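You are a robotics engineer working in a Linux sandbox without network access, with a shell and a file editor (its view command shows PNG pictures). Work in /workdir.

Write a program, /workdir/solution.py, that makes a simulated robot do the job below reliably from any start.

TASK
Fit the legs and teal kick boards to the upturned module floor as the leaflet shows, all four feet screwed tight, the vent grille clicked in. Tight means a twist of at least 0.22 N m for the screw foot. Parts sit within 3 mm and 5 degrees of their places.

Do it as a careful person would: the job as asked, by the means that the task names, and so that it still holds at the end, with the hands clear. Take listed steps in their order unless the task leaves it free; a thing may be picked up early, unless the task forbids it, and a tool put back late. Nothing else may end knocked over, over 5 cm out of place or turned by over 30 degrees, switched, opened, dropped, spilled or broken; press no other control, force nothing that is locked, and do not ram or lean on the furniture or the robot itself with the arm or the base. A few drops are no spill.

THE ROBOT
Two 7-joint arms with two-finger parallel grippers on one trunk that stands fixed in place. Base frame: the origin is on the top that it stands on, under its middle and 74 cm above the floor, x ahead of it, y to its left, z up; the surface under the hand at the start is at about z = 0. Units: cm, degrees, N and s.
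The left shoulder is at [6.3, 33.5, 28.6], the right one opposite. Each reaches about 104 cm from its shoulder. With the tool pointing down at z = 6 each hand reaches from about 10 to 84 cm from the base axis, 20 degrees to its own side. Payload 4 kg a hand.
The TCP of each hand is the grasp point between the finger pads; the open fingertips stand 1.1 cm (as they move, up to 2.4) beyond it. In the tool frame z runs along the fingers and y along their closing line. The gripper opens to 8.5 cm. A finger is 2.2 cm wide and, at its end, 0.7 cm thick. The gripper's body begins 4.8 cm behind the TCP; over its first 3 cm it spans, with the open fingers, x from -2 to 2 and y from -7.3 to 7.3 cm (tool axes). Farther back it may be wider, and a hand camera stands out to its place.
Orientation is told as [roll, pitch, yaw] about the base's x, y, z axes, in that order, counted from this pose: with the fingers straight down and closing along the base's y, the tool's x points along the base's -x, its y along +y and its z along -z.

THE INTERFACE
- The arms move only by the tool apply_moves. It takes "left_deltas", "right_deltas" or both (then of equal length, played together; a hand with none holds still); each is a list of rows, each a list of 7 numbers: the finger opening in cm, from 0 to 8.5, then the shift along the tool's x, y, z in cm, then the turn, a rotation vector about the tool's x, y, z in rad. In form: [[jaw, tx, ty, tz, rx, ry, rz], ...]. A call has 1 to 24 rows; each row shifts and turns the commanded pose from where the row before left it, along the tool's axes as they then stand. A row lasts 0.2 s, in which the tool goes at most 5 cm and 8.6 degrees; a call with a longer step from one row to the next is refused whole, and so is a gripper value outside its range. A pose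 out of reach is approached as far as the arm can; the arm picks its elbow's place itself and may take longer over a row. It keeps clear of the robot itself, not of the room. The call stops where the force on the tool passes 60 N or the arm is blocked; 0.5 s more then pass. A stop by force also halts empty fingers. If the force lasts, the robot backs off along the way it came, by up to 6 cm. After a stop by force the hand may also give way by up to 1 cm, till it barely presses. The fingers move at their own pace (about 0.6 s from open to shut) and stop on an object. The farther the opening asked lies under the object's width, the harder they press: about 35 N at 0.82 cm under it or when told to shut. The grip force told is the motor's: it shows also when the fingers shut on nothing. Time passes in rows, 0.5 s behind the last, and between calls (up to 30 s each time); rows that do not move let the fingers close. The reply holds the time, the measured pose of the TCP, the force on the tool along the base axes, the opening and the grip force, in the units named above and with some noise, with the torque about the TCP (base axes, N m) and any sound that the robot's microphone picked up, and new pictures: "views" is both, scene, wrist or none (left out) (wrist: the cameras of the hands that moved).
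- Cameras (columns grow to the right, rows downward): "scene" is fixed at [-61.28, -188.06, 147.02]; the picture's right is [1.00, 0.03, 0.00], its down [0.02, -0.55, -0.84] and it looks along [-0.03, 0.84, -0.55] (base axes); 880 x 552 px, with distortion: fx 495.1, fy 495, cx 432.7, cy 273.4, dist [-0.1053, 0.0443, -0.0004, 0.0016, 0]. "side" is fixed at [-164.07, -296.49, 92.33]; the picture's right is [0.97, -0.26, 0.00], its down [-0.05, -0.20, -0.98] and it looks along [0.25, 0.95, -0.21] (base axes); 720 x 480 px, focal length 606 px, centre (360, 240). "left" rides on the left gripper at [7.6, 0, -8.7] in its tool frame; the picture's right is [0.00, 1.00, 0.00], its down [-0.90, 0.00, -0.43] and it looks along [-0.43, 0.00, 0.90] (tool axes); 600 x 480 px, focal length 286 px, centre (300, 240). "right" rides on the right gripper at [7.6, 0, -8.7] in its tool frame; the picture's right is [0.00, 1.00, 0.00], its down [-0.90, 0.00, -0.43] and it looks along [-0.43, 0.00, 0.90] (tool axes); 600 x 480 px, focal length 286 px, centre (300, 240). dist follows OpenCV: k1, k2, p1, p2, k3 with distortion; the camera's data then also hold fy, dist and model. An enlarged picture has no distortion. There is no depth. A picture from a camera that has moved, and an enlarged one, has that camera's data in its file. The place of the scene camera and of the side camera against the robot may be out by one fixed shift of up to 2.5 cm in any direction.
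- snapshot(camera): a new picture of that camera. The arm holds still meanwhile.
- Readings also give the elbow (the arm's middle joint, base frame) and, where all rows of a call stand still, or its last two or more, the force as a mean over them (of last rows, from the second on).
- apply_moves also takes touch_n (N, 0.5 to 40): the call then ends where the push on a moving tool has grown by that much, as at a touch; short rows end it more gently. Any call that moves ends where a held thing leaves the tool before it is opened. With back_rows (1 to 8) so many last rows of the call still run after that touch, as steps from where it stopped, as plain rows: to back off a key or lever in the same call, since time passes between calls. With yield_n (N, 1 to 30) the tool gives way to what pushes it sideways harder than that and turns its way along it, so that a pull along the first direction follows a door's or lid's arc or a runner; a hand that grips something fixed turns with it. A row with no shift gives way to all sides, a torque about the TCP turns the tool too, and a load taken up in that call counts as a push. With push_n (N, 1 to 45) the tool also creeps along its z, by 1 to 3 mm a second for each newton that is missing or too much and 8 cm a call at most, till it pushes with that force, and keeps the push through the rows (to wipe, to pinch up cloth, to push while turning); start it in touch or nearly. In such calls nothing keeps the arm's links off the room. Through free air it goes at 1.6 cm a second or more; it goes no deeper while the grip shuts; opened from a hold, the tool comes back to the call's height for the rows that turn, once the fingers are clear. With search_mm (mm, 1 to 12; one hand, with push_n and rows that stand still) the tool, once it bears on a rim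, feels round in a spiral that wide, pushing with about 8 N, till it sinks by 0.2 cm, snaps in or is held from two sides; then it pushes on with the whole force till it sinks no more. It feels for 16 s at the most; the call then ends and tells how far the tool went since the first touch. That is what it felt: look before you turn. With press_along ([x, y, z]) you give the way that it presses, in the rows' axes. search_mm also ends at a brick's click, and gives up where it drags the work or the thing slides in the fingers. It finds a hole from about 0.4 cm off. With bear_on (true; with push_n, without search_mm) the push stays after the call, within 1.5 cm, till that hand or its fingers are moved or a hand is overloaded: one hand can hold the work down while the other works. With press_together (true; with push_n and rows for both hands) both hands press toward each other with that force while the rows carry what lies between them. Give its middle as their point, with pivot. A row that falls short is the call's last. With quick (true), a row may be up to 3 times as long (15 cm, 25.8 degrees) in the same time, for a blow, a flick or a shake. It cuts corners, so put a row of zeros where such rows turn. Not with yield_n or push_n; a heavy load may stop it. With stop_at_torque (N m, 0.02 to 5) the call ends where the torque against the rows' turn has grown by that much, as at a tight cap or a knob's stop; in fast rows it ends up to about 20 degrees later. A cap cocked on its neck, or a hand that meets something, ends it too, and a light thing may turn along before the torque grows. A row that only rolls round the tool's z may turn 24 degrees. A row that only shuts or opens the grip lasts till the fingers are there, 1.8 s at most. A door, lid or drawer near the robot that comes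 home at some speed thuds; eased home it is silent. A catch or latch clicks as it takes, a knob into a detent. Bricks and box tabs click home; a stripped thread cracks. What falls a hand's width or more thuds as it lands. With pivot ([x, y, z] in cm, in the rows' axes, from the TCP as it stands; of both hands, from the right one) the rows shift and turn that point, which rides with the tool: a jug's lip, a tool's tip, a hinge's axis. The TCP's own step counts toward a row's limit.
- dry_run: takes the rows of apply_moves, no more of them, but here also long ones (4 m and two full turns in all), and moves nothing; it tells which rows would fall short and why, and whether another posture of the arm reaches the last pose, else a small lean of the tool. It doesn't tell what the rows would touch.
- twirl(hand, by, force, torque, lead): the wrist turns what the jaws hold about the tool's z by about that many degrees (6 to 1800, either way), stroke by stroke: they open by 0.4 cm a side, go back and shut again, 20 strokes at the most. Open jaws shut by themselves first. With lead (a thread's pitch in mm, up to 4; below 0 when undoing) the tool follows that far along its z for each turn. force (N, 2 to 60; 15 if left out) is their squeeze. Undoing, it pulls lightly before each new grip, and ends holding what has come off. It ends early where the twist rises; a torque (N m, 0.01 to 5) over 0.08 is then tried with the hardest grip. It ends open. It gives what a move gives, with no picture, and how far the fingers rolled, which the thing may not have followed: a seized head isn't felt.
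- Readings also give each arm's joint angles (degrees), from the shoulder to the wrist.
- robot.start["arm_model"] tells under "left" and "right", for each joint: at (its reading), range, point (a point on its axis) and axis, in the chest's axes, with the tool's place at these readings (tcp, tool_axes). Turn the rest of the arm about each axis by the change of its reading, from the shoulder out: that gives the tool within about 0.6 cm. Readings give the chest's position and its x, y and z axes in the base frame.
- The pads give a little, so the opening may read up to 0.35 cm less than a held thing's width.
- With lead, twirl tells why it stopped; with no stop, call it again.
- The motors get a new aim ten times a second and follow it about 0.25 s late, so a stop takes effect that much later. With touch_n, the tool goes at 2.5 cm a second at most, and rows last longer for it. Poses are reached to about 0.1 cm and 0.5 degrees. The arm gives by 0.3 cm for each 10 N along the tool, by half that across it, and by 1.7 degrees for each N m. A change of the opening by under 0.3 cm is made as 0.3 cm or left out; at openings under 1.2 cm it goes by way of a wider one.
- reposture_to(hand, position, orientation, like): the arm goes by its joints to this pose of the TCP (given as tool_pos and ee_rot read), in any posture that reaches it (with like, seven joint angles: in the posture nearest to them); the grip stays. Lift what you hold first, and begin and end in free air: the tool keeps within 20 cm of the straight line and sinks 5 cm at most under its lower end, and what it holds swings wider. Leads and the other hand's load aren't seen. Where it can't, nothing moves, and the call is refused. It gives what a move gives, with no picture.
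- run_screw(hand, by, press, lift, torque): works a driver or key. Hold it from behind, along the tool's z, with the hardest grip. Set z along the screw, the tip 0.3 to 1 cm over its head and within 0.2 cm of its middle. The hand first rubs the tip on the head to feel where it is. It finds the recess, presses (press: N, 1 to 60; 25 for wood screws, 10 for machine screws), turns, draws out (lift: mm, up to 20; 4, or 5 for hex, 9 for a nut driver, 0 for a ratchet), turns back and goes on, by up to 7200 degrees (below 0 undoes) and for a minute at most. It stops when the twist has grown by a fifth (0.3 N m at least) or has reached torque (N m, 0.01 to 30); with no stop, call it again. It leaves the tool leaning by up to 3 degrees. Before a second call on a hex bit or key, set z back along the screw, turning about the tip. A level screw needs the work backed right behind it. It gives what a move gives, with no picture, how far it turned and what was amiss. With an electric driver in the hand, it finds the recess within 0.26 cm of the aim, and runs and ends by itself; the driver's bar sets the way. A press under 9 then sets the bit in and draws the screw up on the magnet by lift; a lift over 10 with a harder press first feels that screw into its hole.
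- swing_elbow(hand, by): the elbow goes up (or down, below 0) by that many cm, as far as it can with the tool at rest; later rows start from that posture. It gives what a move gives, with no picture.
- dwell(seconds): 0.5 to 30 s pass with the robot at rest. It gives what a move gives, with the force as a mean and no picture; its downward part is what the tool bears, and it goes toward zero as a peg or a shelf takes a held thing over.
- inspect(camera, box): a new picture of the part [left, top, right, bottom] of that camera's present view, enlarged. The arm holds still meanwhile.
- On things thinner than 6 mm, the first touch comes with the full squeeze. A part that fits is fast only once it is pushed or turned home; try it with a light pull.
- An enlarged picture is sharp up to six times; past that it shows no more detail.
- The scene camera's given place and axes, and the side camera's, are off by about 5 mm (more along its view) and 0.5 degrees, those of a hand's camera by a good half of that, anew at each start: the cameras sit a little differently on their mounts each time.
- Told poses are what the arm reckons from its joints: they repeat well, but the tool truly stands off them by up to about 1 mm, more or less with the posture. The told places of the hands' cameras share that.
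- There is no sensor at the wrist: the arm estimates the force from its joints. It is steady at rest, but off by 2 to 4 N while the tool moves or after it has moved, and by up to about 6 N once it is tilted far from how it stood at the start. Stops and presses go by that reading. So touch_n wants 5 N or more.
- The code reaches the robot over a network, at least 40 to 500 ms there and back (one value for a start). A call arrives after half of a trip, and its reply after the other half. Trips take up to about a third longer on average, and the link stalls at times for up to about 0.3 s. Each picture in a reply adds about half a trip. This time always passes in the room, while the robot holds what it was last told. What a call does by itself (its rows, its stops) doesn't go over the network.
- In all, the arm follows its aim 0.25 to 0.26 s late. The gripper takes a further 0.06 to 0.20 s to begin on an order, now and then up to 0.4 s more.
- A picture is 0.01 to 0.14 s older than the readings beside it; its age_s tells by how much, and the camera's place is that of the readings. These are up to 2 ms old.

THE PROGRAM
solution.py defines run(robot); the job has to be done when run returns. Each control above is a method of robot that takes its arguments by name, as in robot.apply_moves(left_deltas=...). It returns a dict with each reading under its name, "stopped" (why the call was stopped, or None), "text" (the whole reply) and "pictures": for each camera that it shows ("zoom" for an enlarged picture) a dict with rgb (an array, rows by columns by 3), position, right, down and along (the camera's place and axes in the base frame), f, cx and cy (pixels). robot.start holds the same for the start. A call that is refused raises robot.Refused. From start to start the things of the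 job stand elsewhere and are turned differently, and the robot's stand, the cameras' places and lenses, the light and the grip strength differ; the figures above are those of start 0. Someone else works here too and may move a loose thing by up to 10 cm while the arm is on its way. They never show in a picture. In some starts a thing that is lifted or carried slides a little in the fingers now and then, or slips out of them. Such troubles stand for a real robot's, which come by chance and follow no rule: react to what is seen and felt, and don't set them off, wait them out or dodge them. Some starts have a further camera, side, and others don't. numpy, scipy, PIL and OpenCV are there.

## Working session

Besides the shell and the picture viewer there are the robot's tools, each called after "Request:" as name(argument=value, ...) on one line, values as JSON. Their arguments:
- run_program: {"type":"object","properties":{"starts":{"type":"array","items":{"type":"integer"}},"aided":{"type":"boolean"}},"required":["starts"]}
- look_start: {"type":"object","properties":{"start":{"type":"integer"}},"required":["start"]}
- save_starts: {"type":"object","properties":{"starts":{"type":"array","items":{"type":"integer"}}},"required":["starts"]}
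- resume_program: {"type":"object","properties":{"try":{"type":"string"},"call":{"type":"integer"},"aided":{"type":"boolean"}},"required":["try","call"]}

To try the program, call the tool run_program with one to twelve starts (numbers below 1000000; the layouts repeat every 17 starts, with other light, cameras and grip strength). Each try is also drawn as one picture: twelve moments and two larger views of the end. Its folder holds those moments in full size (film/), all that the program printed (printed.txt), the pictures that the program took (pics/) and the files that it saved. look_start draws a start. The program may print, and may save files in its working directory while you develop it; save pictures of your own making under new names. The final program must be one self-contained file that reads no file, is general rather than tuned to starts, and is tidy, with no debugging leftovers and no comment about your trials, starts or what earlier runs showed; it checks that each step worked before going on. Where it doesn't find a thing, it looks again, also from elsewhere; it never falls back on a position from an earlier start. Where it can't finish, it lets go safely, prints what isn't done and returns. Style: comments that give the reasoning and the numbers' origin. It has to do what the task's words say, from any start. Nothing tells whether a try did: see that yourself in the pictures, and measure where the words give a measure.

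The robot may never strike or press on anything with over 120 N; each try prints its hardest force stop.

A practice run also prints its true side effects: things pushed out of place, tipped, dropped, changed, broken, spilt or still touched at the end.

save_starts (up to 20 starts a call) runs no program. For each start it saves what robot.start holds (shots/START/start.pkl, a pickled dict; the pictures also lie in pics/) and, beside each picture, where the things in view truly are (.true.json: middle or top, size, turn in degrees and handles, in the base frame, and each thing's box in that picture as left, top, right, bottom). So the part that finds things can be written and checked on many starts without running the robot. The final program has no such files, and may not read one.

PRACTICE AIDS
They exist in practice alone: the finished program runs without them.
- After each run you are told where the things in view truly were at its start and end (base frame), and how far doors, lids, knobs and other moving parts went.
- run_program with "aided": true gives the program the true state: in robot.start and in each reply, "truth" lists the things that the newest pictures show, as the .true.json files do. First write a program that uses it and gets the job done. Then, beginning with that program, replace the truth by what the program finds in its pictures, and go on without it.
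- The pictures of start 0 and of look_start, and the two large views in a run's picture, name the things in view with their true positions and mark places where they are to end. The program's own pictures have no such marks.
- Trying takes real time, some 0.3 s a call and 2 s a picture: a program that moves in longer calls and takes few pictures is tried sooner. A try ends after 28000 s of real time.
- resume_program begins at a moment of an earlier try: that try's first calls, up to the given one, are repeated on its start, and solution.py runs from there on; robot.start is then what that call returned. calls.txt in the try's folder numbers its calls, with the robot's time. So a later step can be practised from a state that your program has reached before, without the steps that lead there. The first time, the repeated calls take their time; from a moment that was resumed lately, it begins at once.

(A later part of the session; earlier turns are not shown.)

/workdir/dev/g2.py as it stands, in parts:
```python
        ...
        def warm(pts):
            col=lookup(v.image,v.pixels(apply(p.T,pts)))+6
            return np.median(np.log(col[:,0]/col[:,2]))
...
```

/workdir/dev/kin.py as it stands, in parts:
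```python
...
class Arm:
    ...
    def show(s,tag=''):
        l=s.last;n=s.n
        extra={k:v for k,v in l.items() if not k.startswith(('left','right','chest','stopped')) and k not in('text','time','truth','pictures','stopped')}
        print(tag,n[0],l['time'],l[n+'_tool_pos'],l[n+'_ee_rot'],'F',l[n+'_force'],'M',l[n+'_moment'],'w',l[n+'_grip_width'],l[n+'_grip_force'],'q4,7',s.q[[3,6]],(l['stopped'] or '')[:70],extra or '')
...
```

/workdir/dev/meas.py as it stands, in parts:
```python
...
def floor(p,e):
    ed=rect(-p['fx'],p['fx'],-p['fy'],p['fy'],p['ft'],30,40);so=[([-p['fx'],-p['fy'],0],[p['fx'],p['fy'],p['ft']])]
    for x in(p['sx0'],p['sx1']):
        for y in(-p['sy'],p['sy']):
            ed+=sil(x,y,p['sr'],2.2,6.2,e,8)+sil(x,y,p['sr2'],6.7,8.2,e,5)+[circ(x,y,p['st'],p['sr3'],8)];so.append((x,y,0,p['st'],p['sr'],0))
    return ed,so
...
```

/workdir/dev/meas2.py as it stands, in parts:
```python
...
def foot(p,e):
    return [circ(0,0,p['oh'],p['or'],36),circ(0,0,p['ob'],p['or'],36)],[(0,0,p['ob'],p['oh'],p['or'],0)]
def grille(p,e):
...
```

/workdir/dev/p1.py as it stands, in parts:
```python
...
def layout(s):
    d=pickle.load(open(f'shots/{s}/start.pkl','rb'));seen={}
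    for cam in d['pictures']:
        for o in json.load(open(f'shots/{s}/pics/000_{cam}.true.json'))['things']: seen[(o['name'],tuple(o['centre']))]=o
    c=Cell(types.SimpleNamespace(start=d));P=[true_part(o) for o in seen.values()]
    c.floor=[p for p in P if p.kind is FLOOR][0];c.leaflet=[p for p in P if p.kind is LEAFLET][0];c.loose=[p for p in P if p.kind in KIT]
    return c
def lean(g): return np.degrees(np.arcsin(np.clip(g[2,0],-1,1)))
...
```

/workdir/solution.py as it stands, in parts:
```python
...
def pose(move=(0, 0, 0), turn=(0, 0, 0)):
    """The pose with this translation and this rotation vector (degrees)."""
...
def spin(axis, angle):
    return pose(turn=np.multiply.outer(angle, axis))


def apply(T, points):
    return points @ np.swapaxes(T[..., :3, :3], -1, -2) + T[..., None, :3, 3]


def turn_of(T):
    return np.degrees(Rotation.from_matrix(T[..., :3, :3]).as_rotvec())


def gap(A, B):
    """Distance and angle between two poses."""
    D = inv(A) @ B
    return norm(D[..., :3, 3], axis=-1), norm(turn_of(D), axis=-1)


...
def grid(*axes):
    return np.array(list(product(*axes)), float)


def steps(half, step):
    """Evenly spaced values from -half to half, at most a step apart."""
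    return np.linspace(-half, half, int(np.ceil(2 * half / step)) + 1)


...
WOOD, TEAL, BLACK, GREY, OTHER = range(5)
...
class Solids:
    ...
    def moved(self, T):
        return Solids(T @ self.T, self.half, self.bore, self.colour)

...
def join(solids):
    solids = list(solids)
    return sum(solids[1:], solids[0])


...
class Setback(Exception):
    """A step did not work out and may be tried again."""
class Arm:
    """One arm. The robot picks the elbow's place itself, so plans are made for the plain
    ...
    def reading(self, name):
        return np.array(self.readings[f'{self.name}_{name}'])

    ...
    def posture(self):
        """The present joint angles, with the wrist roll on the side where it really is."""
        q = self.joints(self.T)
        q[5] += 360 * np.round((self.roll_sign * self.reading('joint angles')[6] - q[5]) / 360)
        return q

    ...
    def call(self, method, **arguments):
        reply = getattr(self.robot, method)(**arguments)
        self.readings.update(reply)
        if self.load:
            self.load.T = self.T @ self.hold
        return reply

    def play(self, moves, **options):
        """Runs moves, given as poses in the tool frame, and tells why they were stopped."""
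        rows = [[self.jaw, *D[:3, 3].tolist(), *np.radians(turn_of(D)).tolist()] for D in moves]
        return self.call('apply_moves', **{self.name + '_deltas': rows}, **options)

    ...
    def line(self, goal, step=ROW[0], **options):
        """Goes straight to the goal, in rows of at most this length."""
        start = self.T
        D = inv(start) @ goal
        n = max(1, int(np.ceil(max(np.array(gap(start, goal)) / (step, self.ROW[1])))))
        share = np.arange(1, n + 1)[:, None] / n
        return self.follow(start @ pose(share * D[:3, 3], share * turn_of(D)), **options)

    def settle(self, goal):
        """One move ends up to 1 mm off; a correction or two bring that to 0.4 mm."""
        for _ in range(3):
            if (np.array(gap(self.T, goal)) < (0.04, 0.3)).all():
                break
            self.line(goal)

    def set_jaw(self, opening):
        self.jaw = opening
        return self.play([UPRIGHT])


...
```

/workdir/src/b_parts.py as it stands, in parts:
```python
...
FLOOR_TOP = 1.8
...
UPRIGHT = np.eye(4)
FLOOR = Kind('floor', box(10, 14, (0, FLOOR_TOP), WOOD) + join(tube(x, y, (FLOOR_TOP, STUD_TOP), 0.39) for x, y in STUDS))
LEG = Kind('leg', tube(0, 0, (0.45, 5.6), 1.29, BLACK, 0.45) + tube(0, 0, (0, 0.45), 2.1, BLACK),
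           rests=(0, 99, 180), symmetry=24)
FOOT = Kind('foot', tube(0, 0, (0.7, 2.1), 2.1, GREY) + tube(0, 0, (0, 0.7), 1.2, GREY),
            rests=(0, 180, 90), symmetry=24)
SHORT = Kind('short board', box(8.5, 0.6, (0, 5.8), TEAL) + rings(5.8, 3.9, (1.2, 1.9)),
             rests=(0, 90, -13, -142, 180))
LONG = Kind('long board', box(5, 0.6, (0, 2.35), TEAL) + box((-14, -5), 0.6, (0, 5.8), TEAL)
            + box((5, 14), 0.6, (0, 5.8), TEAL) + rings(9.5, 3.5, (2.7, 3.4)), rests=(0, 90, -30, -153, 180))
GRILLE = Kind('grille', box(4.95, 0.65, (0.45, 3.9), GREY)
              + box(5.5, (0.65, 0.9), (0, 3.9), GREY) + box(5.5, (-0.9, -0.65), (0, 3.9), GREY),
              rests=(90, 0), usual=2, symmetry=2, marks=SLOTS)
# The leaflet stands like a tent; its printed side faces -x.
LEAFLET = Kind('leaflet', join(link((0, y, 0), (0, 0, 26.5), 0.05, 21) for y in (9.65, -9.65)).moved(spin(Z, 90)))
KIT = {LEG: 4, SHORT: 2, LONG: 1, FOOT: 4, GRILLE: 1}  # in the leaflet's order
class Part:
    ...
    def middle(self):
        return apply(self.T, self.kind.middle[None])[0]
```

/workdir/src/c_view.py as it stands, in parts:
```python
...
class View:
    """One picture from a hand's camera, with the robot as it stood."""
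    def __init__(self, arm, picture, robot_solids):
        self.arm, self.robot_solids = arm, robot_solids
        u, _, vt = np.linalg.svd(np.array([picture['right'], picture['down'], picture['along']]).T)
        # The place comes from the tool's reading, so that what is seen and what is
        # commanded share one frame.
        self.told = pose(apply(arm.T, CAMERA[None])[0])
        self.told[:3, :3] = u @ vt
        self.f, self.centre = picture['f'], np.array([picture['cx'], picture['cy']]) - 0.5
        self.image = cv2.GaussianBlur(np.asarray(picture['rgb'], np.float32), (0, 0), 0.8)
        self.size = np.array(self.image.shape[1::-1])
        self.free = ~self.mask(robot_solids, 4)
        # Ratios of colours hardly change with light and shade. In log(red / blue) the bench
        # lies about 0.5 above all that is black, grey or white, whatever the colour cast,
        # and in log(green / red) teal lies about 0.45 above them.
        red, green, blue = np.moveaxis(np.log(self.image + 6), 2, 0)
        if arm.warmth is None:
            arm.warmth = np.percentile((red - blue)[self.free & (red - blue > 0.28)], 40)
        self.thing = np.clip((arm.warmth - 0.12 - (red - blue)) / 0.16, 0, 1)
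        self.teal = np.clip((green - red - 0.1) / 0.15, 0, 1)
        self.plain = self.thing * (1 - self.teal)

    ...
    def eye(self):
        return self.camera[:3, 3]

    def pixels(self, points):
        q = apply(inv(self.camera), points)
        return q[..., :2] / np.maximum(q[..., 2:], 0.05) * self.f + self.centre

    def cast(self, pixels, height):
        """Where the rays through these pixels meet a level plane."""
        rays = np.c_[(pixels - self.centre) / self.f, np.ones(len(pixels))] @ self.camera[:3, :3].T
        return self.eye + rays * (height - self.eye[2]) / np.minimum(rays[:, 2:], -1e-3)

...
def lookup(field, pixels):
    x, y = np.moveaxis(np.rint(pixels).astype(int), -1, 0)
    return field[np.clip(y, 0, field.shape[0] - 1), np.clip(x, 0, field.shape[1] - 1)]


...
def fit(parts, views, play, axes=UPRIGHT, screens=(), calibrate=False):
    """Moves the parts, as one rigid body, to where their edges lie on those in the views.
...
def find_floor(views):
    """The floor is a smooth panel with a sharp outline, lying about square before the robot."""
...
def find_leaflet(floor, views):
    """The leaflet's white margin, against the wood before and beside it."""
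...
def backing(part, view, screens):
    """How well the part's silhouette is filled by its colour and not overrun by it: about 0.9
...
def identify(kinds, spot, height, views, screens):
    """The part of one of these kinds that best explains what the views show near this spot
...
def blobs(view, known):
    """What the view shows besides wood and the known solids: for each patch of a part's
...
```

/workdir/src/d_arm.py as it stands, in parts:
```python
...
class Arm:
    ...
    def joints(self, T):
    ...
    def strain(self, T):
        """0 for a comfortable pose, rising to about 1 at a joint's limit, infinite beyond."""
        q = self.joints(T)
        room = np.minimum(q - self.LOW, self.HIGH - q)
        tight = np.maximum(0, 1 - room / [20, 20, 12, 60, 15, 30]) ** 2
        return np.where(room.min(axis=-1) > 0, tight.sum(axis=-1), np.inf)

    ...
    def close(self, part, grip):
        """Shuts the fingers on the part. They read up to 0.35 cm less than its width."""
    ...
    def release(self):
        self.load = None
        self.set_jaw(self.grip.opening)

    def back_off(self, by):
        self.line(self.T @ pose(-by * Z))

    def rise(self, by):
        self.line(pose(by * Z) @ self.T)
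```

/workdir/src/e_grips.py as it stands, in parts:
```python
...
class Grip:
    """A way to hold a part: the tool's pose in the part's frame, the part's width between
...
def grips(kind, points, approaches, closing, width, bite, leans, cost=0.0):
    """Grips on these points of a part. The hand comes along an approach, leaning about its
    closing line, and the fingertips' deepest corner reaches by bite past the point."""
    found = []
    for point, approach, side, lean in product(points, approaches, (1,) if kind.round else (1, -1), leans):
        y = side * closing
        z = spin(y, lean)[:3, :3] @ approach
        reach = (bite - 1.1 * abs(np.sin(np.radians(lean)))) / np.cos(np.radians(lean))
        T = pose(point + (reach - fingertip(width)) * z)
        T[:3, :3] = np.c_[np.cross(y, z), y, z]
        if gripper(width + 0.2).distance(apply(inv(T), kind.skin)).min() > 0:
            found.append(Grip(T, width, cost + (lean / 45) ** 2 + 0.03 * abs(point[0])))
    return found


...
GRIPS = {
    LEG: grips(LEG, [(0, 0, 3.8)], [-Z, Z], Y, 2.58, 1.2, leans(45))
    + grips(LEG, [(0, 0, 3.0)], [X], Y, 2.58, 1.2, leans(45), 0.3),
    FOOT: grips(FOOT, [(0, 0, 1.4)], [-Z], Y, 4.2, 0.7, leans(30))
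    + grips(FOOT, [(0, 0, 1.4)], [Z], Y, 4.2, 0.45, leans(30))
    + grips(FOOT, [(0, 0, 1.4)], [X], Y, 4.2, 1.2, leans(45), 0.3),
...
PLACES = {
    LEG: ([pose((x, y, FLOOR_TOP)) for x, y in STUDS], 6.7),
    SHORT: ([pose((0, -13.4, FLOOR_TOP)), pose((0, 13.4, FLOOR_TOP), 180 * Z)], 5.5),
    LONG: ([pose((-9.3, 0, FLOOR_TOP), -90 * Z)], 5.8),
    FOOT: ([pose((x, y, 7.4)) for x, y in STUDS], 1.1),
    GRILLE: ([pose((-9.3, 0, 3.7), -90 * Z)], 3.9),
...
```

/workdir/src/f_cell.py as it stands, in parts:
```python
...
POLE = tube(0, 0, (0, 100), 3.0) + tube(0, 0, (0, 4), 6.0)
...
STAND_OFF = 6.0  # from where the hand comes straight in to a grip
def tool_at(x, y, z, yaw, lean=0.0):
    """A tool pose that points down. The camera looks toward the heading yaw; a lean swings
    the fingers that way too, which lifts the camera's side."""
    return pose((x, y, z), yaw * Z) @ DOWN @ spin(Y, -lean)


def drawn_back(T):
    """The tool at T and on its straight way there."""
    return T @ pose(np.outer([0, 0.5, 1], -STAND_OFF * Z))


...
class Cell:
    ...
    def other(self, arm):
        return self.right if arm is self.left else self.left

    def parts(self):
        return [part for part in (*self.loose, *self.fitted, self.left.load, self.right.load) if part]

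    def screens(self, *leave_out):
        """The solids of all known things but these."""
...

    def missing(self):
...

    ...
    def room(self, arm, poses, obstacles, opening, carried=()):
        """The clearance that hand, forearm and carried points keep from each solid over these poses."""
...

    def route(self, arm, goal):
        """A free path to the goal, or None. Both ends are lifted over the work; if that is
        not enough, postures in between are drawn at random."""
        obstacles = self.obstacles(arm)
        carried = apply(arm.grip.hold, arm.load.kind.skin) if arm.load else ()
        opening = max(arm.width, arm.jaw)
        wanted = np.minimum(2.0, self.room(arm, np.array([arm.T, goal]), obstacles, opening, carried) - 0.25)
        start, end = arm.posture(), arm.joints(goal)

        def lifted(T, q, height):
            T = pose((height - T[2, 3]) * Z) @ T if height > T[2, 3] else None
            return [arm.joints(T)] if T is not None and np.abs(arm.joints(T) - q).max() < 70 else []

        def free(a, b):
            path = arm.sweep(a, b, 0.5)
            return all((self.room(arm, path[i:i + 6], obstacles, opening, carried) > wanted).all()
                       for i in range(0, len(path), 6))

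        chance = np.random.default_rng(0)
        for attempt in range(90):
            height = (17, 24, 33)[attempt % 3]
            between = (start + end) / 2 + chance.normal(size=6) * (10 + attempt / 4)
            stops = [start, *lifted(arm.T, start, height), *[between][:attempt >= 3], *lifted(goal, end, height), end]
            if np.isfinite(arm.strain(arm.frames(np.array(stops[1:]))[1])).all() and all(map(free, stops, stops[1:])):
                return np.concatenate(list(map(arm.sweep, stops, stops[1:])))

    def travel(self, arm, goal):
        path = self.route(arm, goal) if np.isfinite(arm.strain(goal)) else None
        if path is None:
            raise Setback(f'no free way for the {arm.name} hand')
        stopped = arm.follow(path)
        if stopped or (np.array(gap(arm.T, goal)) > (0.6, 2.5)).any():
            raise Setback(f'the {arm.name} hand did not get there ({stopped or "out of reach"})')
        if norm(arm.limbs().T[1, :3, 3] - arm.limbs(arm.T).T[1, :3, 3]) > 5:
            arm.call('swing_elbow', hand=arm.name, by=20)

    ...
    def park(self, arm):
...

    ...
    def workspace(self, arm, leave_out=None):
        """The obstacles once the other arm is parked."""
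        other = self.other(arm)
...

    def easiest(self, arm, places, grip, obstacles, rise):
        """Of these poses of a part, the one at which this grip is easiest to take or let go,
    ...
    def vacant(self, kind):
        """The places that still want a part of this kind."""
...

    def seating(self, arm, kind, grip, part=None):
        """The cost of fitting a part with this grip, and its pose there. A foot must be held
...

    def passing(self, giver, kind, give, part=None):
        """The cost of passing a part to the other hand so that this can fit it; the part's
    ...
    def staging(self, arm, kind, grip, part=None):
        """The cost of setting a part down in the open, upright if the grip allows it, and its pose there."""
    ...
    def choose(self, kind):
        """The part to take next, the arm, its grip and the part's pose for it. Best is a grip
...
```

```bash
cd /workdir; cat > dev/p2.py <<'EOF'
__name__='x'
exec(open('dev/p1.py').read())
c=layout(0)
p=[p for p in c.loose if p.kind is FOOT and p.middle[0]>47][0]
g=GRIPS[FOOT][2];print(g.T[:3,3],lean(g.T))
for arm in c.arms:
  ob=c.workspace(arm,p)
  for T in p.T@FOOT.symmetry@g.T:
    r=np.minimum(c.room(arm,drawn_back(T),ob,g.opening),c.room(arm,T[None],ob,g.width));i=r[2:].argmin()+2
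    if r[i]>-1.5: print(arm.name,arm.joints(T).round(),'%.1f'%arm.strain(T),r[:2],i,'%.2f'%r[i],ob.T[i,:3,3])
EOF
python dev/p2.py
```

```text
import 1.2679955959320068 {'leg': 13, 'foot': 17, 'short board': 120, 'long board': 118, 'grille': 108} 5952 958
[0.   0.   2.92] 0.0
left [-47.  55.  71.   0.  54. 133.] 0.0 [0.7 3.7] 17 2.04 [57.07 -8.2  13.25]
left [-47.  55.  71.   0.  54. 118.] 0.0 [0.7  2.71] 17 1.80 [57.07 -8.2  13.25]
left [-47.  55.  71.   0.  54. 103.] 0.0 [0.7  1.74] 17 1.17 [57.07 -8.2  13.25]
left [-47.  55.  71.   0.  54.  88.] 0.0 [0.7  1.03] 17 0.19 [57.07 -8.2  13.25]
left [-47.  55.  71.   0.  54.  73.] 0.0 [0.7  0.68] 17 -0.45 [57.07 -8.2  13.25]
left [-47.  55.  71.   0.  54.  58.] 0.0 [0.7  0.61] 17 -0.70 [57.07 -8.2  13.25]
left [-47.  55.  71.   0.  54.  43.] 0.0 [0.7  0.63] 17 -0.61 [57.07 -8.2  13.25]
left [-47.  55.  71.   0.  54.  28.] 0.0 [0.7  0.61] 17 -0.70 [57.07 -8.2  13.25]
left [-47.  55.  71.   0.  54.  13.] 0.0 [0.7  0.68] 17 -0.45 [57.07 -8.2  13.25]
left [-47.  55.  71.   0.  54.  -2.] 0.0 [0.7  1.03] 17 -0.04 [57.07 -8.2  13.25]
left [-47.  55.  71.   0.  54. -17.] 0.0 [0.7  1.74] 17 -0.92 [57.07 -8.2  13.25]
left [-47.  55.  71.   0.  54. -32.] 0.0 [0.7  2.71] 17 -1.04 [57.07 -8.2  13.25]
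left [-47.  55.  71.   0.  54. -47.] 0.0 [0.7 3.7] 17 -1.00 [57.07 -8.2  13.25]
left [-47.  55.  71.   0.  54. -62.] 0.0 [0.7  2.71] 17 -1.04 [57.07 -8.2  13.25]
left [-47.  55.  71.   0.  54. -77.] 0.0 [0.7  1.74] 17 -0.92 [57.07 -8.2  13.25]
left [-47.  55.  71.   0.  54. -92.] 0.0 [0.7  1.03] 17 -0.04 [57.07 -8.2  13.25]
left [ -47.   55.   71.    0.   54. -107.] 0.0 [0.7  0.68] 17 -0.45 [57.07 -8.2  13.25]
left [ -47.   55.   71.    0.   54. -122.] 0.0 [0.7  0.61] 17 -0.70 [57.07 -8.2  13.25]
left [ -47.   55.   71.    0.   54. -137.] 0.0 [0.7  0.63] 17 -0.61 [57.07 -8.2  13.25]
left [ -47.   55.   71.    0.   54. -152.] 0.1 [0.7  0.61] 17 -0.70 [57.07 -8.2  13.25]
left [ -47.   55.   71.    0.   54. -167.] 0.7 [0.7  0.68] 17 -0.45 [57.07 -8.2  13.25]
left [-47.  55.  71.   0.  54. 178.] inf [0.7  1.03] 17 0.19 [57.07 -8.2  13.25]
left [-47.  55.  71.   0.  54. 163.] 0.5 [0.7  1.74] 17 1.17 [57.07 -8.2  13.25]
left [-47.  55.  71.   0.  54. 148.] 0.0 [0.7  2.71] 17 1.80 [57.07 -8.2  13.25]
right [  29.   43.  101.    0.   36. -151.] 0.1 [0.7 3.7] 17 2.04 [57.07 -8.2  13.25]
right [  29.   43.  101.    0.   36. -166.] 0.7 [0.7  2.71] 17 1.80 [57.07 -8.2  13.25]
right [ 29.  43. 101.   0.  36. 179.] inf [0.7  1.74] 17 1.17 [57.07 -8.2  13.25]
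right [ 29.  43. 101.   0.  36. 164.] 0.5 [0.7  1.03] 17 0.19 [57.07 -8.2  13.25]
right [ 29.  43. 101.   0.  36. 149.] 0.0 [0.7  0.68] 17 -0.45 [57.07 -8.2  13.25]
right [ 29.  43. 101.   0.  36. 134.] 0.0 [0.7  0.61] 17 -0.70 [57.07 -8.2  13.25]
right [ 29.  43. 101.   0.  36. 119.] 0.0 [0.7  0.63] 17 -0.61 [57.07 -8.2  13.25]
right [ 29.  43. 101.   0.  36. 104.] 0.0 [0.7  0.61] 17 -0.70 [57.07 -8.2  13.25]
right [ 29.  43. 101.   0.  36.  89.] 0.0 [0.7  0.68] 17 -0.45 [57.07 -8.2  13.25]
right [ 29.  43. 101.   0.  36.  74.] 0.0 [0.7  1.03] 17 -0.04 [57.07 -8.2  13.25]
right [ 29.  43. 101.   0.  36.  59.] 0.0 [0.7  1.74] 17 -0.92 [57.07 -8.2  13.25]
right [ 29.  43. 101.   0.  36.  44.] 0.0 [0.7  2.71] 17 -1.04 [57.07 -8.2  13.25]
right [ 29.  43. 101.   0.  36.  29.] 0.0 [0.7 3.7] 17 -1.00 [57.07 -8.2  13.25]
right [ 29.  43. 101.   0.  36.  14.] 0.0 [0.7  2.71] 17 -1.04 [57.07 -8.2  13.25]
right [ 29.  43. 101.   0.  36.  -1.] 0.0 [0.7  1.74] 17 -0.92 [57.07 -8.2  13.25]
right [ 29.  43. 101.   0.  36. -16.] 0.0 [0.7  1.03] 17 -0.04 [57.07 -8.2  13.25]
right [ 29.  43. 101.   0.  36. -31.] 0.0 [0.7  0.68] 17 -0.45 [57.07 -8.2  13.25]
right [ 29.  43. 101.   0.  36. -46.] 0.0 [0.7  0.61] 17 -0.70 [57.07 -8.2  13.25]
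right [ 29.  43. 101.   0.  36. -61.] 0.0 [0.7  0.63] 17 -0.61 [57.07 -8.2  13.25]
right [ 29.  43. 101.   0.  36. -76.] 0.0 [0.7  0.61] 17 -0.70 [57.07 -8.2  13.25]
right [ 29.  43. 101.   0.  36. -91.] 0.0 [0.7  0.68] 17 -0.45 [57.07 -8.2  13.25]
right [  29.   43.  101.    0.   36. -106.] 0.0 [0.7  1.03] 17 0.19 [57.07 -8.2  13.25]
right [  29.   43.  101.    0.   36. -121.] 0.0 [0.7  1.74] 17 1.17 [57.07 -8.2  13.25]
right [  29.   43.  101.    0.   36. -136.] 0.0 [0.7  2.71] 17 1.80 [57.07 -8.2  13.25]
```

```bash
cd /workdir; cat > dev/p2.py <<'EOF'
__name__='x'
exec(open('dev/p1.py').read())
c=layout(0)
p=[p for p in c.loose if p.kind is FOOT and p.middle[0]>47][0]
c.loose=[p]
for k in (LEG,SHORT,LONG): c.fitted+=[Part(k,T) for T in c.vacant(k)]
c.fitted+=[Part(FOOT,T) for T in c.vacant(FOOT)[2:]]
g=GRIPS[FOOT][2]
for arm in c.arms:
  ob=c.workspace(arm,p)
  print(c.easiest(arm,p.T@FOOT.symmetry,g,ob,8)[0],c.seating(arm,FOOT,g,p)[0])
  for T in p.T@FOOT.symmetry@g.T:
    r=np.minimum(c.room(arm,drawn_back(T),ob,g.opening),c.room(arm,T[None],ob,g.width));i=r[2:].argmin()+2
    if r[17]>1: print(arm.name,arm.joints(T).round(),'%.1f'%arm.strain(T),r[:2],i,'%.2f'%r[i],ob.T[i,:3,3])
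EOF
python dev/p2.py
```

```text
import 0.8816261291503906 {'leg': 13, 'foot': 17, 'short board': 120, 'long board': 118, 'grille': 108} 5952 958
0.06880580523211119 0.5376515408689488
left [-47.  55.  71.   0.  54. 133.] 0.0 [0.7 3.7] 44 1.50 [ 38.3 -14.5   8.8]
left [-47.  55.  71.   0.  54. 118.] 0.0 [0.7  2.71] 44 1.42 [ 38.3 -14.5   8.8]
left [-47.  55.  71.   0.  54. 103.] 0.0 [0.7  1.74] 17 1.17 [57.07 -8.2  13.25]
left [-47.  55.  71.   0.  54. 163.] 0.5 [0.7  1.74] 17 1.17 [57.07 -8.2  13.25]
left [-47.  55.  71.   0.  54. 148.] 0.0 [0.7  2.71] 17 1.80 [57.07 -8.2  13.25]
0.09400189982867407 0.542743082171967
right [  29.   43.  101.    0.   36. -151.] 0.1 [0.7 3.7] 44 1.50 [ 38.3 -14.5   8.8]
right [  29.   43.  101.    0.   36. -166.] 0.7 [0.7  2.71] 44 1.42 [ 38.3 -14.5   8.8]
right [ 29.  43. 101.   0.  36. 179.] inf [0.7  1.74] 17 1.17 [57.07 -8.2  13.25]
right [  29.   43.  101.    0.   36. -121.] 0.0 [0.7  1.74] 17 1.17 [57.07 -8.2  13.25]
right [  29.   43.  101.    0.   36. -136.] 0.0 [0.7  2.71] 17 1.80 [57.07 -8.2  13.25]
```

```bash
cd /workdir; cat > dev/p2.py <<'EOF'
__name__='x'
exec(open('dev/p1.py').read())
c=layout(0)
p=[p for p in c.loose if p.kind is FOOT and p.middle[0]>47][0]
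c.loose=[p]
for k in (LEG,SHORT,LONG): c.fitted+=[Part(k,T) for T in c.vacant(k)]
c.fitted+=[Part(FOOT,T) for T in c.vacant(FOOT)[2:]]
part,arm,g,T=c.choose(FOOT);print(arm.name,lean(T@g.T))
for arm in c.arms:
  ob=c.workspace(arm,p)
  print([(round(lean(g.T)),round(g.T[2,2],1),round(c.easiest(arm,p.T@FOOT.symmetry,g,ob,8)[0],2),round(c.seating(arm,FOOT,g,p)[0],2)) for g in GRIPS[FOOT][:5]])
c=layout(0);print([(p.kind.name,p.middle) for p in c.loose if p.kind is FOOT])
EOF
python dev/p2.py | sed 's/np.float64//g'
```

```text
import 0.8778924942016602 {'leg': 13, 'foot': 17, 'short board': 120, 'long board': 118, 'grille': 108} 5952 958
right 0.0
[(-30, (-0.9), (2.78), inf), (-15, (-1.0), (0.68), inf), (0, (-1.0), (0.07), (0.54)), (15, (-1.0), (0.38), inf), (30, (-0.9), (0.56), inf)]
[(-30, (-0.9), (2.54), inf), (-15, (-1.0), (0.64), inf), (0, (-1.0), (0.09), (0.54)), (15, (-1.0), (0.38), inf), (30, (-0.9), (0.5), inf)]
[('foot', array([ 35.3 , -37.6 ,   1.05])), ('foot', array([ 23.7 , -40.9 ,   1.05])), ('foot', array([ 47.3 , -10.5 ,   1.05]))]
```

```bash
cd /workdir; cat > dev/p2.py <<'EOF'
__name__='x'
exec(open('dev/p1.py').read())
c=layout(0)
for kind in (LEG,)*4+(SHORT,SHORT,LONG,FOOT,FOOT):
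    part,arm,grip,T=c.choose(kind);cost,S=c.seating(arm,kind,grip,part);c.loose.remove(part);c.fitted.append(Part(kind,S));print(kind.name,part.middle,S[:3,3])
p=[p for p in c.loose if p.kind is FOOT][0]
g=GRIPS[FOOT][2]
for arm in c.arms:
  ob=c.workspace(arm,p)
  print(c.easiest(arm,p.T@FOOT.symmetry,g,ob,8)[0],c.seating(arm,FOOT,g,p)[0])
EOF
python dev/p2.py | sed 's/np.float64//g'
```

```text
import 0.8817062377929688 {'leg': 13, 'foot': 17, 'short board': 120, 'long board': 118, 'grille': 108} 5952 958
leg [ 57.4 -43.3   2.8] [ 38.3 -14.5   1.8]
leg [ 32.2 -26.2   2.8] [26.7  4.5  1.8]
leg [ 14.7 -45.3   2.8] [ 26.7 -14.5   1.8]
leg [ 14.7 -36.    2.8] [38.3  4.5  1.8]
short board [34.5 24.5  3.4] [ 32.5 -18.4   1.8]
short board [34.5 15.5  3.4] [32.5  8.4  1.8]
long board [35.5 33.5  3.4] [23.2 -5.   1.8]
foot [ 35.3  -37.6    1.05] [38.3  4.5  7.4]
foot [ 47.3  -10.5    1.05] [ 38.3 -14.5   7.4]
inf 0.5376515408689486
inf 0.5427430821719668
```

```bash
cd /workdir; sed -i 's|cost + (lean / 45) \*\* 2 + 0.03|cost + abs(lean) / 40 + (lean / 45) ** 2 + 0.03|' src/e_grips.py
cat > src/g_lookout.py <<'EOF'


# ----------------------------------------------------------------------- looking about

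class Lookout(Cell):
    """Keeps what is known of the cell up to date."""

    def look(self, arm):
        picture = arm.play([UPRIGHT], views='wrist')['pictures'][arm.name]
        return View(arm, picture, join(a.body() for a in self.arms) + POLE)

    def update(self, views):
        """Forgets the loose parts that are not where they were, and adds those not known yet."""
        for part in list(self.loose):
            backed = [b for b in (backing(part, view, self.screens(part)) for view in views) if b is not None]
            if backed and max(backed) < 0.3:
                self.loose.remove(part)
        tried = []
        for view in views:
            for teal, pixel in blobs(view, join(self.screens())):
                kinds = [kind for kind in self.missing() if (kind.colour == TEAL) == teal]
                spot = view.cast(pixel[None], 3 if teal else 2)[0] * [1, 1, 0]
                x, y, _ = apply(inv(self.floor.T), spot[None])[0]
                if kinds and -38 < x < 42 and abs(y) < 63 and all(norm(spot - other) > 1 for other in tried):
                    tried.append(spot)
                    part = identify(kinds, spot, FLOOR_TOP * (abs(x) < 10 and abs(y) < 14), views, self.screens())
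                    if part:
                        self.loose.append(part)

    def views_from(self, arm, poses):
        views = []
        for T in poses:
            if self.route(arm, T) is not None:
                self.travel(arm, T)
                views.append(self.look(arm))
        return views

    def survey(self):
        """Finds the floor, calibrates both cameras on it, and finds the leaflet and the parts."""
        for arm in self.arms:
            arm.rise(32 - arm.T[2, 3])
        for y in (0, 20, -20, 10, -10):
            views = (self.views_from(self.right, [tool_at(30, y - 40, 32, 90)])
                     + self.views_from(self.left, [tool_at(30, y + 18, 32, 270)]))
            self.floor = find_floor(views) if views else None
            if self.floor:
                break
        else:
            raise Setback('the module floor was not found')
        # Small parts lie to the floor's right, boards to its left. Close views from three sides
        # tell a camera's error from the floor's. Stops are y from the floor, height and heading.
        tours = {self.right: ((-47, 30, 90), (-20, 30, 90), (0, 22, 90), (0, 19, 180), (0, 22, 270), (-33, 30, 270)),
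                 self.left: ((42, 30, 270), (14, 30, 270), (0, 22, 270), (0, 19, 180), (0, 22, 90), (23, 30, 90))}
        for arm, tour in tours.items():
            self.park(self.other(arm))
            views += self.views_from(arm, [tool_at(32, self.floor.T[1, 3] + y, z, yaw) for y, z, yaw in tour])
        fit([self.floor], [view for view in views if view.eye[2] < 33], (1, 1, 0, 0, 0, 3))
        if fit([self.floor], views, (1, 1, 0, 0, 0, 1), calibrate=True) < 0.6:
            raise Setback('the module floor does not match its model')
        self.leaflet = find_leaflet(self.floor, views)
        self.update(views)

    def view_of(self, spot, headings, distance, leans=(0, 15, 30)):
        """A picture of the spot from whichever hand gets most easily to this distance, or None."""
        poses = np.array([tool_at(*spot, *turn) @ pose(-distance * Z) for turn in product(headings, leans)])
        extra = np.tile(np.arange(len(leans)), len(headings)) * 0.2
        options = []
        for arm in self.arms:
            way = np.abs(arm.joints(poses) - arm.posture()).max(axis=1) / 200
            options += zip(arm.strain(poses) + extra + way + 0.02 * abs(spot[1] - arm.shoulder[1]), [arm] * len(poses), poses)
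        for cost, arm, T in sorted(options, key=lambda option: option[0]):
            if cost < np.inf and self.room(arm, T[None], self.workspace(arm), max(arm.width, arm.jaw)).min() > 2:
                self.park(self.other(arm))
                return next(iter(self.views_from(arm, [T])), None)

    def search(self, kind, last_seen):
        """Looks for a part of this kind, first about where one was last seen, then all over the bench."""
        spots = grid((16, 32, 48), self.floor.T[1, 3] + steps(50, 20), [0])
        spots = [last_seen * [1, 1, 0]] * 2 + sorted(spots, key=lambda spot: norm(spot - last_seen))
        views = []
        for i, spot in enumerate(spots):
            if any(part.kind is kind for part in self.loose):
                return
            view = self.view_of(spot, 90 + 180 * i + np.array([0, -45, 45]), 26)
            if view:
                views = [view] + views[:2]
                self.leaflet = self.leaflet or find_leaflet(self.floor, views)
                self.update(views)
        raise Setback(f'no {kind.name} was found')

    def turn_right_way_up(self, grille):
        """Settles which long side of a lying grille is its flush top. That side mirrors the
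        bench and takes its warm colour; the channel along the bottom stays grey."""
        greyness = {}
        for side in (1, -1):
            outward = side * grille.T[:3, 2]
            heading = np.degrees(np.arctan2(-outward[1], -outward[0]))
            view = self.view_of(grille.middle + 2 * outward, heading + np.array([0, -25, 25]), 12, (15, 0, 30))
            if view is None:
                continue
            self.confirm(grille, view)
            up, z = np.sign(grille.T[2, 1]), 1.95 + 1.95 * side
            face, bench = (np.median(lookup(view.warm, view.pixels(apply(grille.T, grid(steps(4, 0.3), *strip)))))
                           for strip in ((up * np.linspace(-0.45, 0.3, 4), [z]), ([-0.9 * up], z + side * np.linspace(0.3, 0.7, 3))))
            greyness[side] = bench - face
        # A channel reads 0.3 to 0.5, a top mostly under 0.15: a side not seen counts as in between.
        if greyness.get(1, 0.28) > greyness.get(-1, 0.28):
            grille.T = grille.T @ GRILLE_FLIP

    def confirm(self, part, view):
        """Refines a loose part's pose from close by, or finds that it has been moved."""
        if likeness(part, [view], self.screens(part)) < 0.62:
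            self.loose.remove(part)
            self.update([view])
            raise Setback(f'the {part.kind.name} is not where it was', part.middle)

    def check_hold(self, arm, views):
        """Measures how the part really sits in the hand. Between the flat pads it can slide
        and pivot, but hardly leave their plane."""
        match = fit([arm.load], views, (1.0, 0.1, 1.0, 0.7, 16, 0.7), arm.T, self.screens(arm.load))
        arm.grip = Grip(inv(arm.load.T) @ arm.T, arm.grip.width)
        return match

    def check_floor(self, view):
        """Fits the floor anew, with all that is on it, so that it and the held part are seen
        with the same camera error."""
        body = [self.floor] + self.fitted
        return fit(body, [view], (0.3, 0.3, 0, 0, 0, 1), screens=self.screens(*body))

    def offset(self, part, views):
        """How far a fitted part is from its place, in cm and degrees; infinite if it isn't seen there."""
        seen = Part(part.kind, part.T)
        match = fit([seen], views, (0.12, 0.12, 0.9, 3, 3, 0.5), screens=self.screens(part))
        return (norm(seen.middle - part.middle), gap(seen.T, part.T)[1]) if match > 0.45 else (np.inf, np.inf)
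EOF
cat > src/h_job.py <<'EOF'


# ----------------------------------------------------------------------------- the job

TOUCH = 8.0  # N; the force reading is off by up to 4 N while the arm moves
CREEP = 0.25  # cm a row where the part may meet something: the stop's delay then adds under 10 N
PITCH = 1.25  # mm, measured on a foot as it goes down
TIGHT = 0.65  # N m; the 0.22 asked for, with room for the twist reading's error of 0.3


class Job(Lookout):

    def pick(self, kind, last_seen):
        """Takes up a part of this kind and returns the arm that has it."""
        self.search(kind, last_seen)
        for part in self.loose:
            if part.kind is kind is GRILLE and abs(part.T[2, 2]) < 0.5 and part is not self.examined:
                self.turn_right_way_up(part)
                self.examined = part
        part, arm, grip, part.T = self.choose(kind)
        self.park(self.other(arm))
        arm.set_jaw(grip.opening)
        self.travel(arm, part.T @ grip.T @ pose(-STAND_OFF * Z))
        view = self.look(arm)
        self.confirm(part, view)
        self.update([view])
        if part not in self.loose or not self.take(arm, part, grip):
            raise Setback(f'the fingers missed the {kind.name}', part.middle)
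        self.loose.remove(part)
        arm.rise(8)
        self.check_hold(arm, [self.look(arm)])
        return arm

    def take(self, arm, part, grip):
        """Moves in from the stand-off and shuts the fingers; backs off if that fails."""
        goal = part.T @ grip.T
        arm.line(goal @ pose(-0.7 * STAND_OFF * Z))
        for force in (TOUCH + 2, TOUCH + 6):  # the lighter touch is now and then a false one
            if gap(arm.T, goal)[0] > 0.25:
                arm.line(goal, 0.5, touch_n=force)
        if gap(arm.T, goal)[0] < 0.3 and arm.close(part, grip):
            return True
        arm.back_off(STAND_OFF)
        return False

    def pass_over(self, giver, meeting, grip):
        """Passes the giver's part to the other hand, which it returns."""
        taker, part = self.other(giver), giver.load
        self.park(taker)
        self.travel(giver, meeting @ giver.grip.T)
        taker.set_jaw(grip.opening)
        self.travel(taker, meeting @ grip.T @ pose(-STAND_OFF * Z))
        self.check_hold(giver, [self.look(giver), self.look(taker)])
        if not self.take(taker, part, grip):
            raise Setback(f'the {taker.name} hand missed the {part.kind.name}')
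        giver.release()
        giver.back_off(STAND_OFF + 2)
        self.check_hold(taker, [self.look(taker), self.look(giver)])
        return taker

    def set_down(self, arm, place):
        """Puts the held part on the bench."""
        part = arm.load
        self.travel(arm, pose(8 * Z) @ place @ arm.grip.T)
        view = self.look(arm)
        self.check_hold(arm, [view])
        self.update([view])
        arm.line(pose(2 * Z) @ place @ arm.grip.T, 0.5, touch_n=TOUCH + 4)
        arm.line(pose(-0.1 * Z) @ place @ arm.grip.T, CREEP, touch_n=TOUCH)
        if arm.load.T[2, 3] - place[2, 3] > 0.7:
            arm.rise(8)
            raise Setback(f'something is in the way of the {part.kind.name}')
        arm.release()
        part.T = place
        self.loose.append(part)
        arm.back_off(STAND_OFF)

    def line_up(self, arm, local):
        """Brings the held part just over its place, which is given in the floor's frame. Part
        and floor are measured in the same picture, till one shows that nothing is left to correct."""
        above = pose((PLACES[arm.load.kind][1] + 0.7) * Z)
        for _ in range(4):
            arm.settle(above @ self.floor.T @ local @ arm.grip.T)
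            view = self.look(arm)
            if self.check_hold(arm, [view]) < 0.4:
                raise Setback(f'the {arm.load.kind.name} is not seen in the hand')
            self.check_floor(view)
            if (np.array(gap(arm.load.T, above @ self.floor.T @ local)) < (0.15, 1.5)).all():
                break
        arm.settle(above @ self.floor.T @ local @ arm.grip.T)

    def lower(self, arm, height, force=TOUCH):
        """Lowers the held part straight down to this height. Tells whether it got there."""
        for _ in range(2):  # a touch stop is now and then a false one
            arm.line(pose((height - arm.load.T[2, 3]) * Z) @ arm.T, CREEP, touch_n=force)
            if arm.load.T[2, 3] < height + 0.25:
                return True
        return False

    def insert(self, arm, place):
        """Lowers the held part into its place and lets go of it there."""
        part, kind = arm.load, arm.load.kind
        local, entry = inv(self.floor.T) @ place, PLACES[kind][1]
        self.travel(arm, pose((entry + 3) * Z) @ place @ arm.grip.T)
        self.check_hold(arm, [self.look(arm)])
        self.line_up(arm, local)
        # A foot sinks 0.4 cm on to its stud before the thread takes it.
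        height = local[2, 3] + (entry - 0.4 if kind is FOOT else 0)
        if not self.lower(arm, height):
            down = arm.T[:3, :3].T @ -Z
            arm.play([UPRIGHT] * 2, push_n=TOUCH, search_mm=3, press_along=down.tolist())
            self.lower(arm, height)
        if kind is GRILLE:
            self.click(arm)
        self.check_hold(arm, [self.look(arm)])
        if arm.load.middle[2] - kind.middle[2] > height + 0.3:
            arm.rise(local[2, 3] + entry + 3 - part.T[2, 3])
            raise Setback(f'the {kind.name} did not go in')
        if kind is FOOT:
            self.start_thread(arm)
        arm.release()
        part.T = self.floor.T @ local
        self.fitted.append(part)
        if kind is FOOT:
            self.tighten(arm, part)
        arm.back_off(STAND_OFF)
        view = self.look(arm)
        self.check_floor(view)
        self.offset(part, [view])

    def click(self, arm):
        arm.line(pose(-1.2 * Z) @ arm.T, 0.1, touch_n=25)

    def start_thread(self, arm):
        """Turns the foot in by its own axis, which need not be the tool's, under a light push."""
        step = inv(arm.T) @ arm.load.T @ spin(Z, -7) @ arm.grip.T
        rows = int(np.clip((150 - arm.posture()[5]) / 7, 1, 24))
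        arm.play([step] * rows, push_n=6)

    def tighten(self, arm, foot):
        """Screws the foot down till the twist stops it, and then once more to see that it holds."""
        square = pose((0.55 * Z)) @ foot.T @ FOOT.symmetry @ GRIPS[FOOT][2].T
        arm.set_jaw(6.2)
        arm.settle(square[gap(arm.T, square)[1].argmin()])
        for _ in range(6):
            reply = arm.call('twirl', hand=arm.name, by=1080, force=15, torque=TIGHT, lead=PITCH)
            arm.jaw = arm.width
            if 'torque' in (reply['stopped'] or '') and abs(reply['fingers rolled']) < 20:
                return
        raise Setback('a foot did not come tight')

    def fit_part(self, kind):
        """Fits one part of this kind, whatever it takes on the way."""
        last_seen = self.floor.middle
        for _ in range(12):
            try:
                arm = next((arm for arm in self.arms if arm.load), None) or self.pick(kind, last_seen)
                _, place = self.seating(arm, kind, arm.grip)
                if place is not None:
                    self.park(self.other(arm))
                    return self.insert(arm, place)
                _, meeting, grip = self.passing(arm, kind, arm.grip)
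                if meeting is not None:
                    self.pass_over(arm, meeting, grip)
                    continue
                _, place = self.staging(arm, kind, arm.grip)
                if place is None:
                    raise Setback(f'there is no place to put the {kind.name}')
                self.set_down(arm, place)
            except Setback as setback:
                print(f'Trying again: {setback}.')
                last_seen = last_seen if setback.spot is None else setback.spot
        raise Setback(f'the {kind.name} could not be fitted')


def run(robot):
    job = Job(robot)
    job.examined = None
    job.survey()
    for kind, count in KIT.items():
        for _ in range(count):
            job.fit_part(kind)
    for arm in job.arms:
        job.park(arm)
EOF
python - <<'EOF'
p='/workdir/src/c_view.py';s=open(p).read()
s=s.replace('''        if arm.warmth is None:
            arm.warmth = np.percentile((red - blue)[self.free & (red - blue > 0.28)], 40)
        self.thing = np.clip((arm.warmth - 0.12 - (red - blue)) / 0.16, 0, 1)''','''        self.warm = red - blue
        if arm.warmth is None:
            arm.warmth = np.percentile(self.warm[self.free & (self.warm > 0.28)], 40)
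        self.thing = np.clip((arm.warmth - 0.12 - self.warm) / 0.16, 0, 1)''')
open(p,'w').write(s)
p='/workdir/src/b_parts.py';s=open(p).read()
s=s.replace("# The leaflet stands","GRILLE_FLIP = pose(3.9 * Z, 180 * Y)  # top and bottom swapped\n# The leaflet stands")
open(p,'w').write(s)
p='/workdir/src/f_cell.py';s=open(p).read()
s=s.replace('''        obstacles = self.obstacles(arm)
        carried''','''        if np.isinf(arm.strain(goal)):
            return None
        obstacles = self.obstacles(arm)
        carried''').replace("path = self.route(arm, goal) if np.isfinite(arm.strain(goal)) else None","path = self.route(arm, goal)")
open(p,'w').write(s)
EOF
cat > dev/hook.py <<'EOF'


# ---- development hook (not part of the final program)
import pickle, time, traceback
np.set_printoptions(precision=2, suppress=True, linewidth=200)
_LOG = open('log.txt', 'a', buffering=1)
_S = dict(n=CALL0, job=None, t=0.0, truth={}, depth=0)
def log(*a): print('%d %.0fs' % (_S['n'], _S['t']), ' ' * _S['depth'], *a, file=_LOG)
_print = print
def print(*a, **k):
    if not k: log('PRINT', *a); _print('[%d]' % _S['n'], *a)
    else: _print(*a, **k)
def _p6(T): return np.r_[T[:3, 3], turn_of(T)]
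_call = Arm.call
def _logged_call(self, method, **a):
    _S['n'] += 1
    try:
        r = _call(self, method, **a)
    finally:
        r = self.readings; _S['t'] = r['time']
        for o in r.get('truth') or []: _S['truth'][o['name'], round(o['centre'][0]), round(o['centre'][1])] = o
        opt = {k: v for k, v in a.items() if not k.endswith('deltas') and k not in ('views', 'hand', 'press_along')}
        extra = [l for l in r.get('text', '').split('\n') if not l.startswith(('left', 'right', 'time', 'chest', 'truth', 'stopped', 'picture'))]
        rows = a.get(self.name + '_deltas', [])
        if r.get('stopped') or opt or extra or VERBOSE:
            log('.', self.name[0], method[:5], len(rows), opt, self.reading('tool_pos'), 'F', self.reading('force'), 'w', self.width, (r.get('stopped') or '')[:110], ' | '.join(extra)[:260])
    return r
Arm.call = _logged_call
def _wrap(cls, name, show=None):
    f = getattr(cls, name)
    def g(self, *a, **k):
        if show is None: log(name, *[getattr(x, 'name', None) or getattr(getattr(x, 'kind', None), 'name', '') for x in a])
        _S['depth'] += 1
        t = time.process_time()
        pre = show and show(self, a, None, None)
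        try: r = f(self, *a, **k)
        finally: _S['depth'] -= 1
        if show: log(name, *show(self, a, r, pre), 'cpu %.1f' % (time.process_time() - t))
        return r
    setattr(cls, name, g)
for _n in ('pick', 'pass_over', 'set_down', 'insert', 'line_up', 'tighten', 'turn_right_way_up', 'survey'): _wrap(Job, _n)
_wrap(Job, 'check_hold', lambda s, a, r, pre: a[0].grip.hold if pre is None else ('m %.2f' % r, 'd', a[0].grip.hold[:3, :3] @ (inv(pre) @ a[0].grip.hold)[:3, :3] @ a[0].load.kind.middle * 0 + apply(a[0].grip.hold, a[0].load.kind.middle[None])[0] - apply(pre, a[0].load.kind.middle[None])[0], turn_of(a[0].grip.hold @ inv(pre)), 'at', a[0].load.middle))
_wrap(Job, 'check_floor', lambda s, a, r, pre: s.floor.T if pre is None else ('m %.2f' % r, _p6(inv(pre) @ s.floor.T)[[0, 1, 5]]))
_wrap(Job, 'offset', lambda s, a, r, pre: 1 if pre is None else (a[0].kind.name, np.array(r)))
_wrap(Job, 'update', lambda s, a, r, pre: [list(s.loose)] if pre is None else ('+', [(p.kind.name, p.middle.round(1).tolist(), round(float(p.T[2, 2]), 1)) for p in s.loose if p not in pre[0]], '-', [(p.kind.name, p.middle.round(1).tolist()) for p in pre[0] if p not in s.loose]))
_wrap(Job, 'choose', lambda s, a, r, pre: 1 if pre is None else (r[0].middle, r[1].name, 'grip', r[2].T[:3, 3], r[2].T[:3, 2], 'q', r[1].joints(r[3] @ r[2].T).round()))
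_wrap(Job, 'travel', lambda s, a, r, pre: 1 if pre is None else (a[0].name[0], a[1][:3, 3], a[0].posture().round(), a[0].reading('joint angles').round()))
_like = likeness
def likeness(part, views, screens):
    T = part.T; s = _like(part, views, screens)
    if _S['job'] and part in _S['job'].loose: log('confirm %.2f' % s, part.middle - Part(part.kind, T).middle)
    return s
_KINDS = {k.name: k for k in (*KIT, FLOOR, LEAFLET)}
def _state(j):
    P = lambda p: p and (p.kind.name, p.T)
    return dict(floor=P(j.floor), leaflet=P(j.leaflet), loose=[P(p) for p in j.loose], fitted=[P(p) for p in j.fitted],
                arms=[(a.mount, a.warmth, a.jaw, P(a.load), a.grip and (a.grip.T, a.grip.width)) for a in j.arms],
                readings={k: v for k, v in j.left.readings.items() if k not in ('pictures', 'truth')})
def _restore(j, d):
    P = lambda p: p and Part(_KINDS[p[0]], p[1])
    j.floor, j.leaflet, j.loose, j.fitted = P(d['floor']), P(d['leaflet']), [P(p) for p in d['loose']], [P(p) for p in d['fitted']]
    for a, (m, w, jaw, load, grip) in zip(j.arms, d['arms']): a.mount, a.warmth, a.jaw, a.load, a.grip = m, w, jaw, P(load), grip and Grip(*grip)
_look = Job.look
def _saved_look(self, arm):
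    _S['job'] = self
    v = _look(self, arm)
    pic = arm.readings['pictures'][arm.name]
    pickle.dump(dict(state=_state(self), hand=arm.name, pic={**pic, 'rgb': cv2.imencode('.jpg', np.asarray(pic['rgb']), [1, 95])[1]}, truth=arm.readings.get('truth')), open('v%04d.pkl' % _S['n'], 'wb'))
    return v
Job.look = _saved_look
_fit_part = Job.fit_part
def _checkpointed(self, kind):
    pickle.dump(_state(self), open('s%04d.pkl' % _S['n'], 'wb')); log('=== fit_part', kind.name)
    if STOP_AT is not None and len(self.fitted) >= STOP_AT: raise SystemExit
    return _fit_part(self, kind)
Job.fit_part = _checkpointed
_run = run
def run(robot):
    try:
        if STATE:
            d = pickle.loads(STATE)
            robot.start = {**d['readings'], **robot.start, 'arm_model': d['readings']['arm_model'], 'chest position': d['readings']['chest position']}
            Job.survey = lambda self: _restore(self, d)
            skip = [len(d['fitted'])]
            def fit_part(self, kind):
                if skip[0]: skip[0] -= 1
                else: _checkpointed(self, kind)
            Job.fit_part = fit_part
        _run(robot)
        log('END')
    except SystemExit: pass
    except Exception:
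        log(traceback.format_exc()); _print('[%d]' % _S['n'], traceback.format_exc()[-500:])
EOF
cat > dev/build.py <<'EOF'
import glob,sys,re
args=dict(a.split('=') for a in sys.argv[1:] if '=' in a)
s=''.join(open(f).read() for f in sorted(glob.glob('/workdir/src/*.py')))
if 'final' not in sys.argv:
    st=args.get('state')
    s+='\nCALL0=%d\nSTATE=%r\nSTOP_AT=%s\nVERBOSE=%s\n'%(int(re.findall(r's(\d+)\.pkl',st)[0]) if st else 0,open(st,'rb').read() if st else None,args.get('stop'),args.get('v',0))+open('/workdir/dev/hook.py').read()
open('/workdir/solution.py','w').write(s);compile(s,'solution.py','exec');print(len(s.split('\n')),'lines')
EOF
python dev/build.py stop=5
```

```text
1495 lines
```

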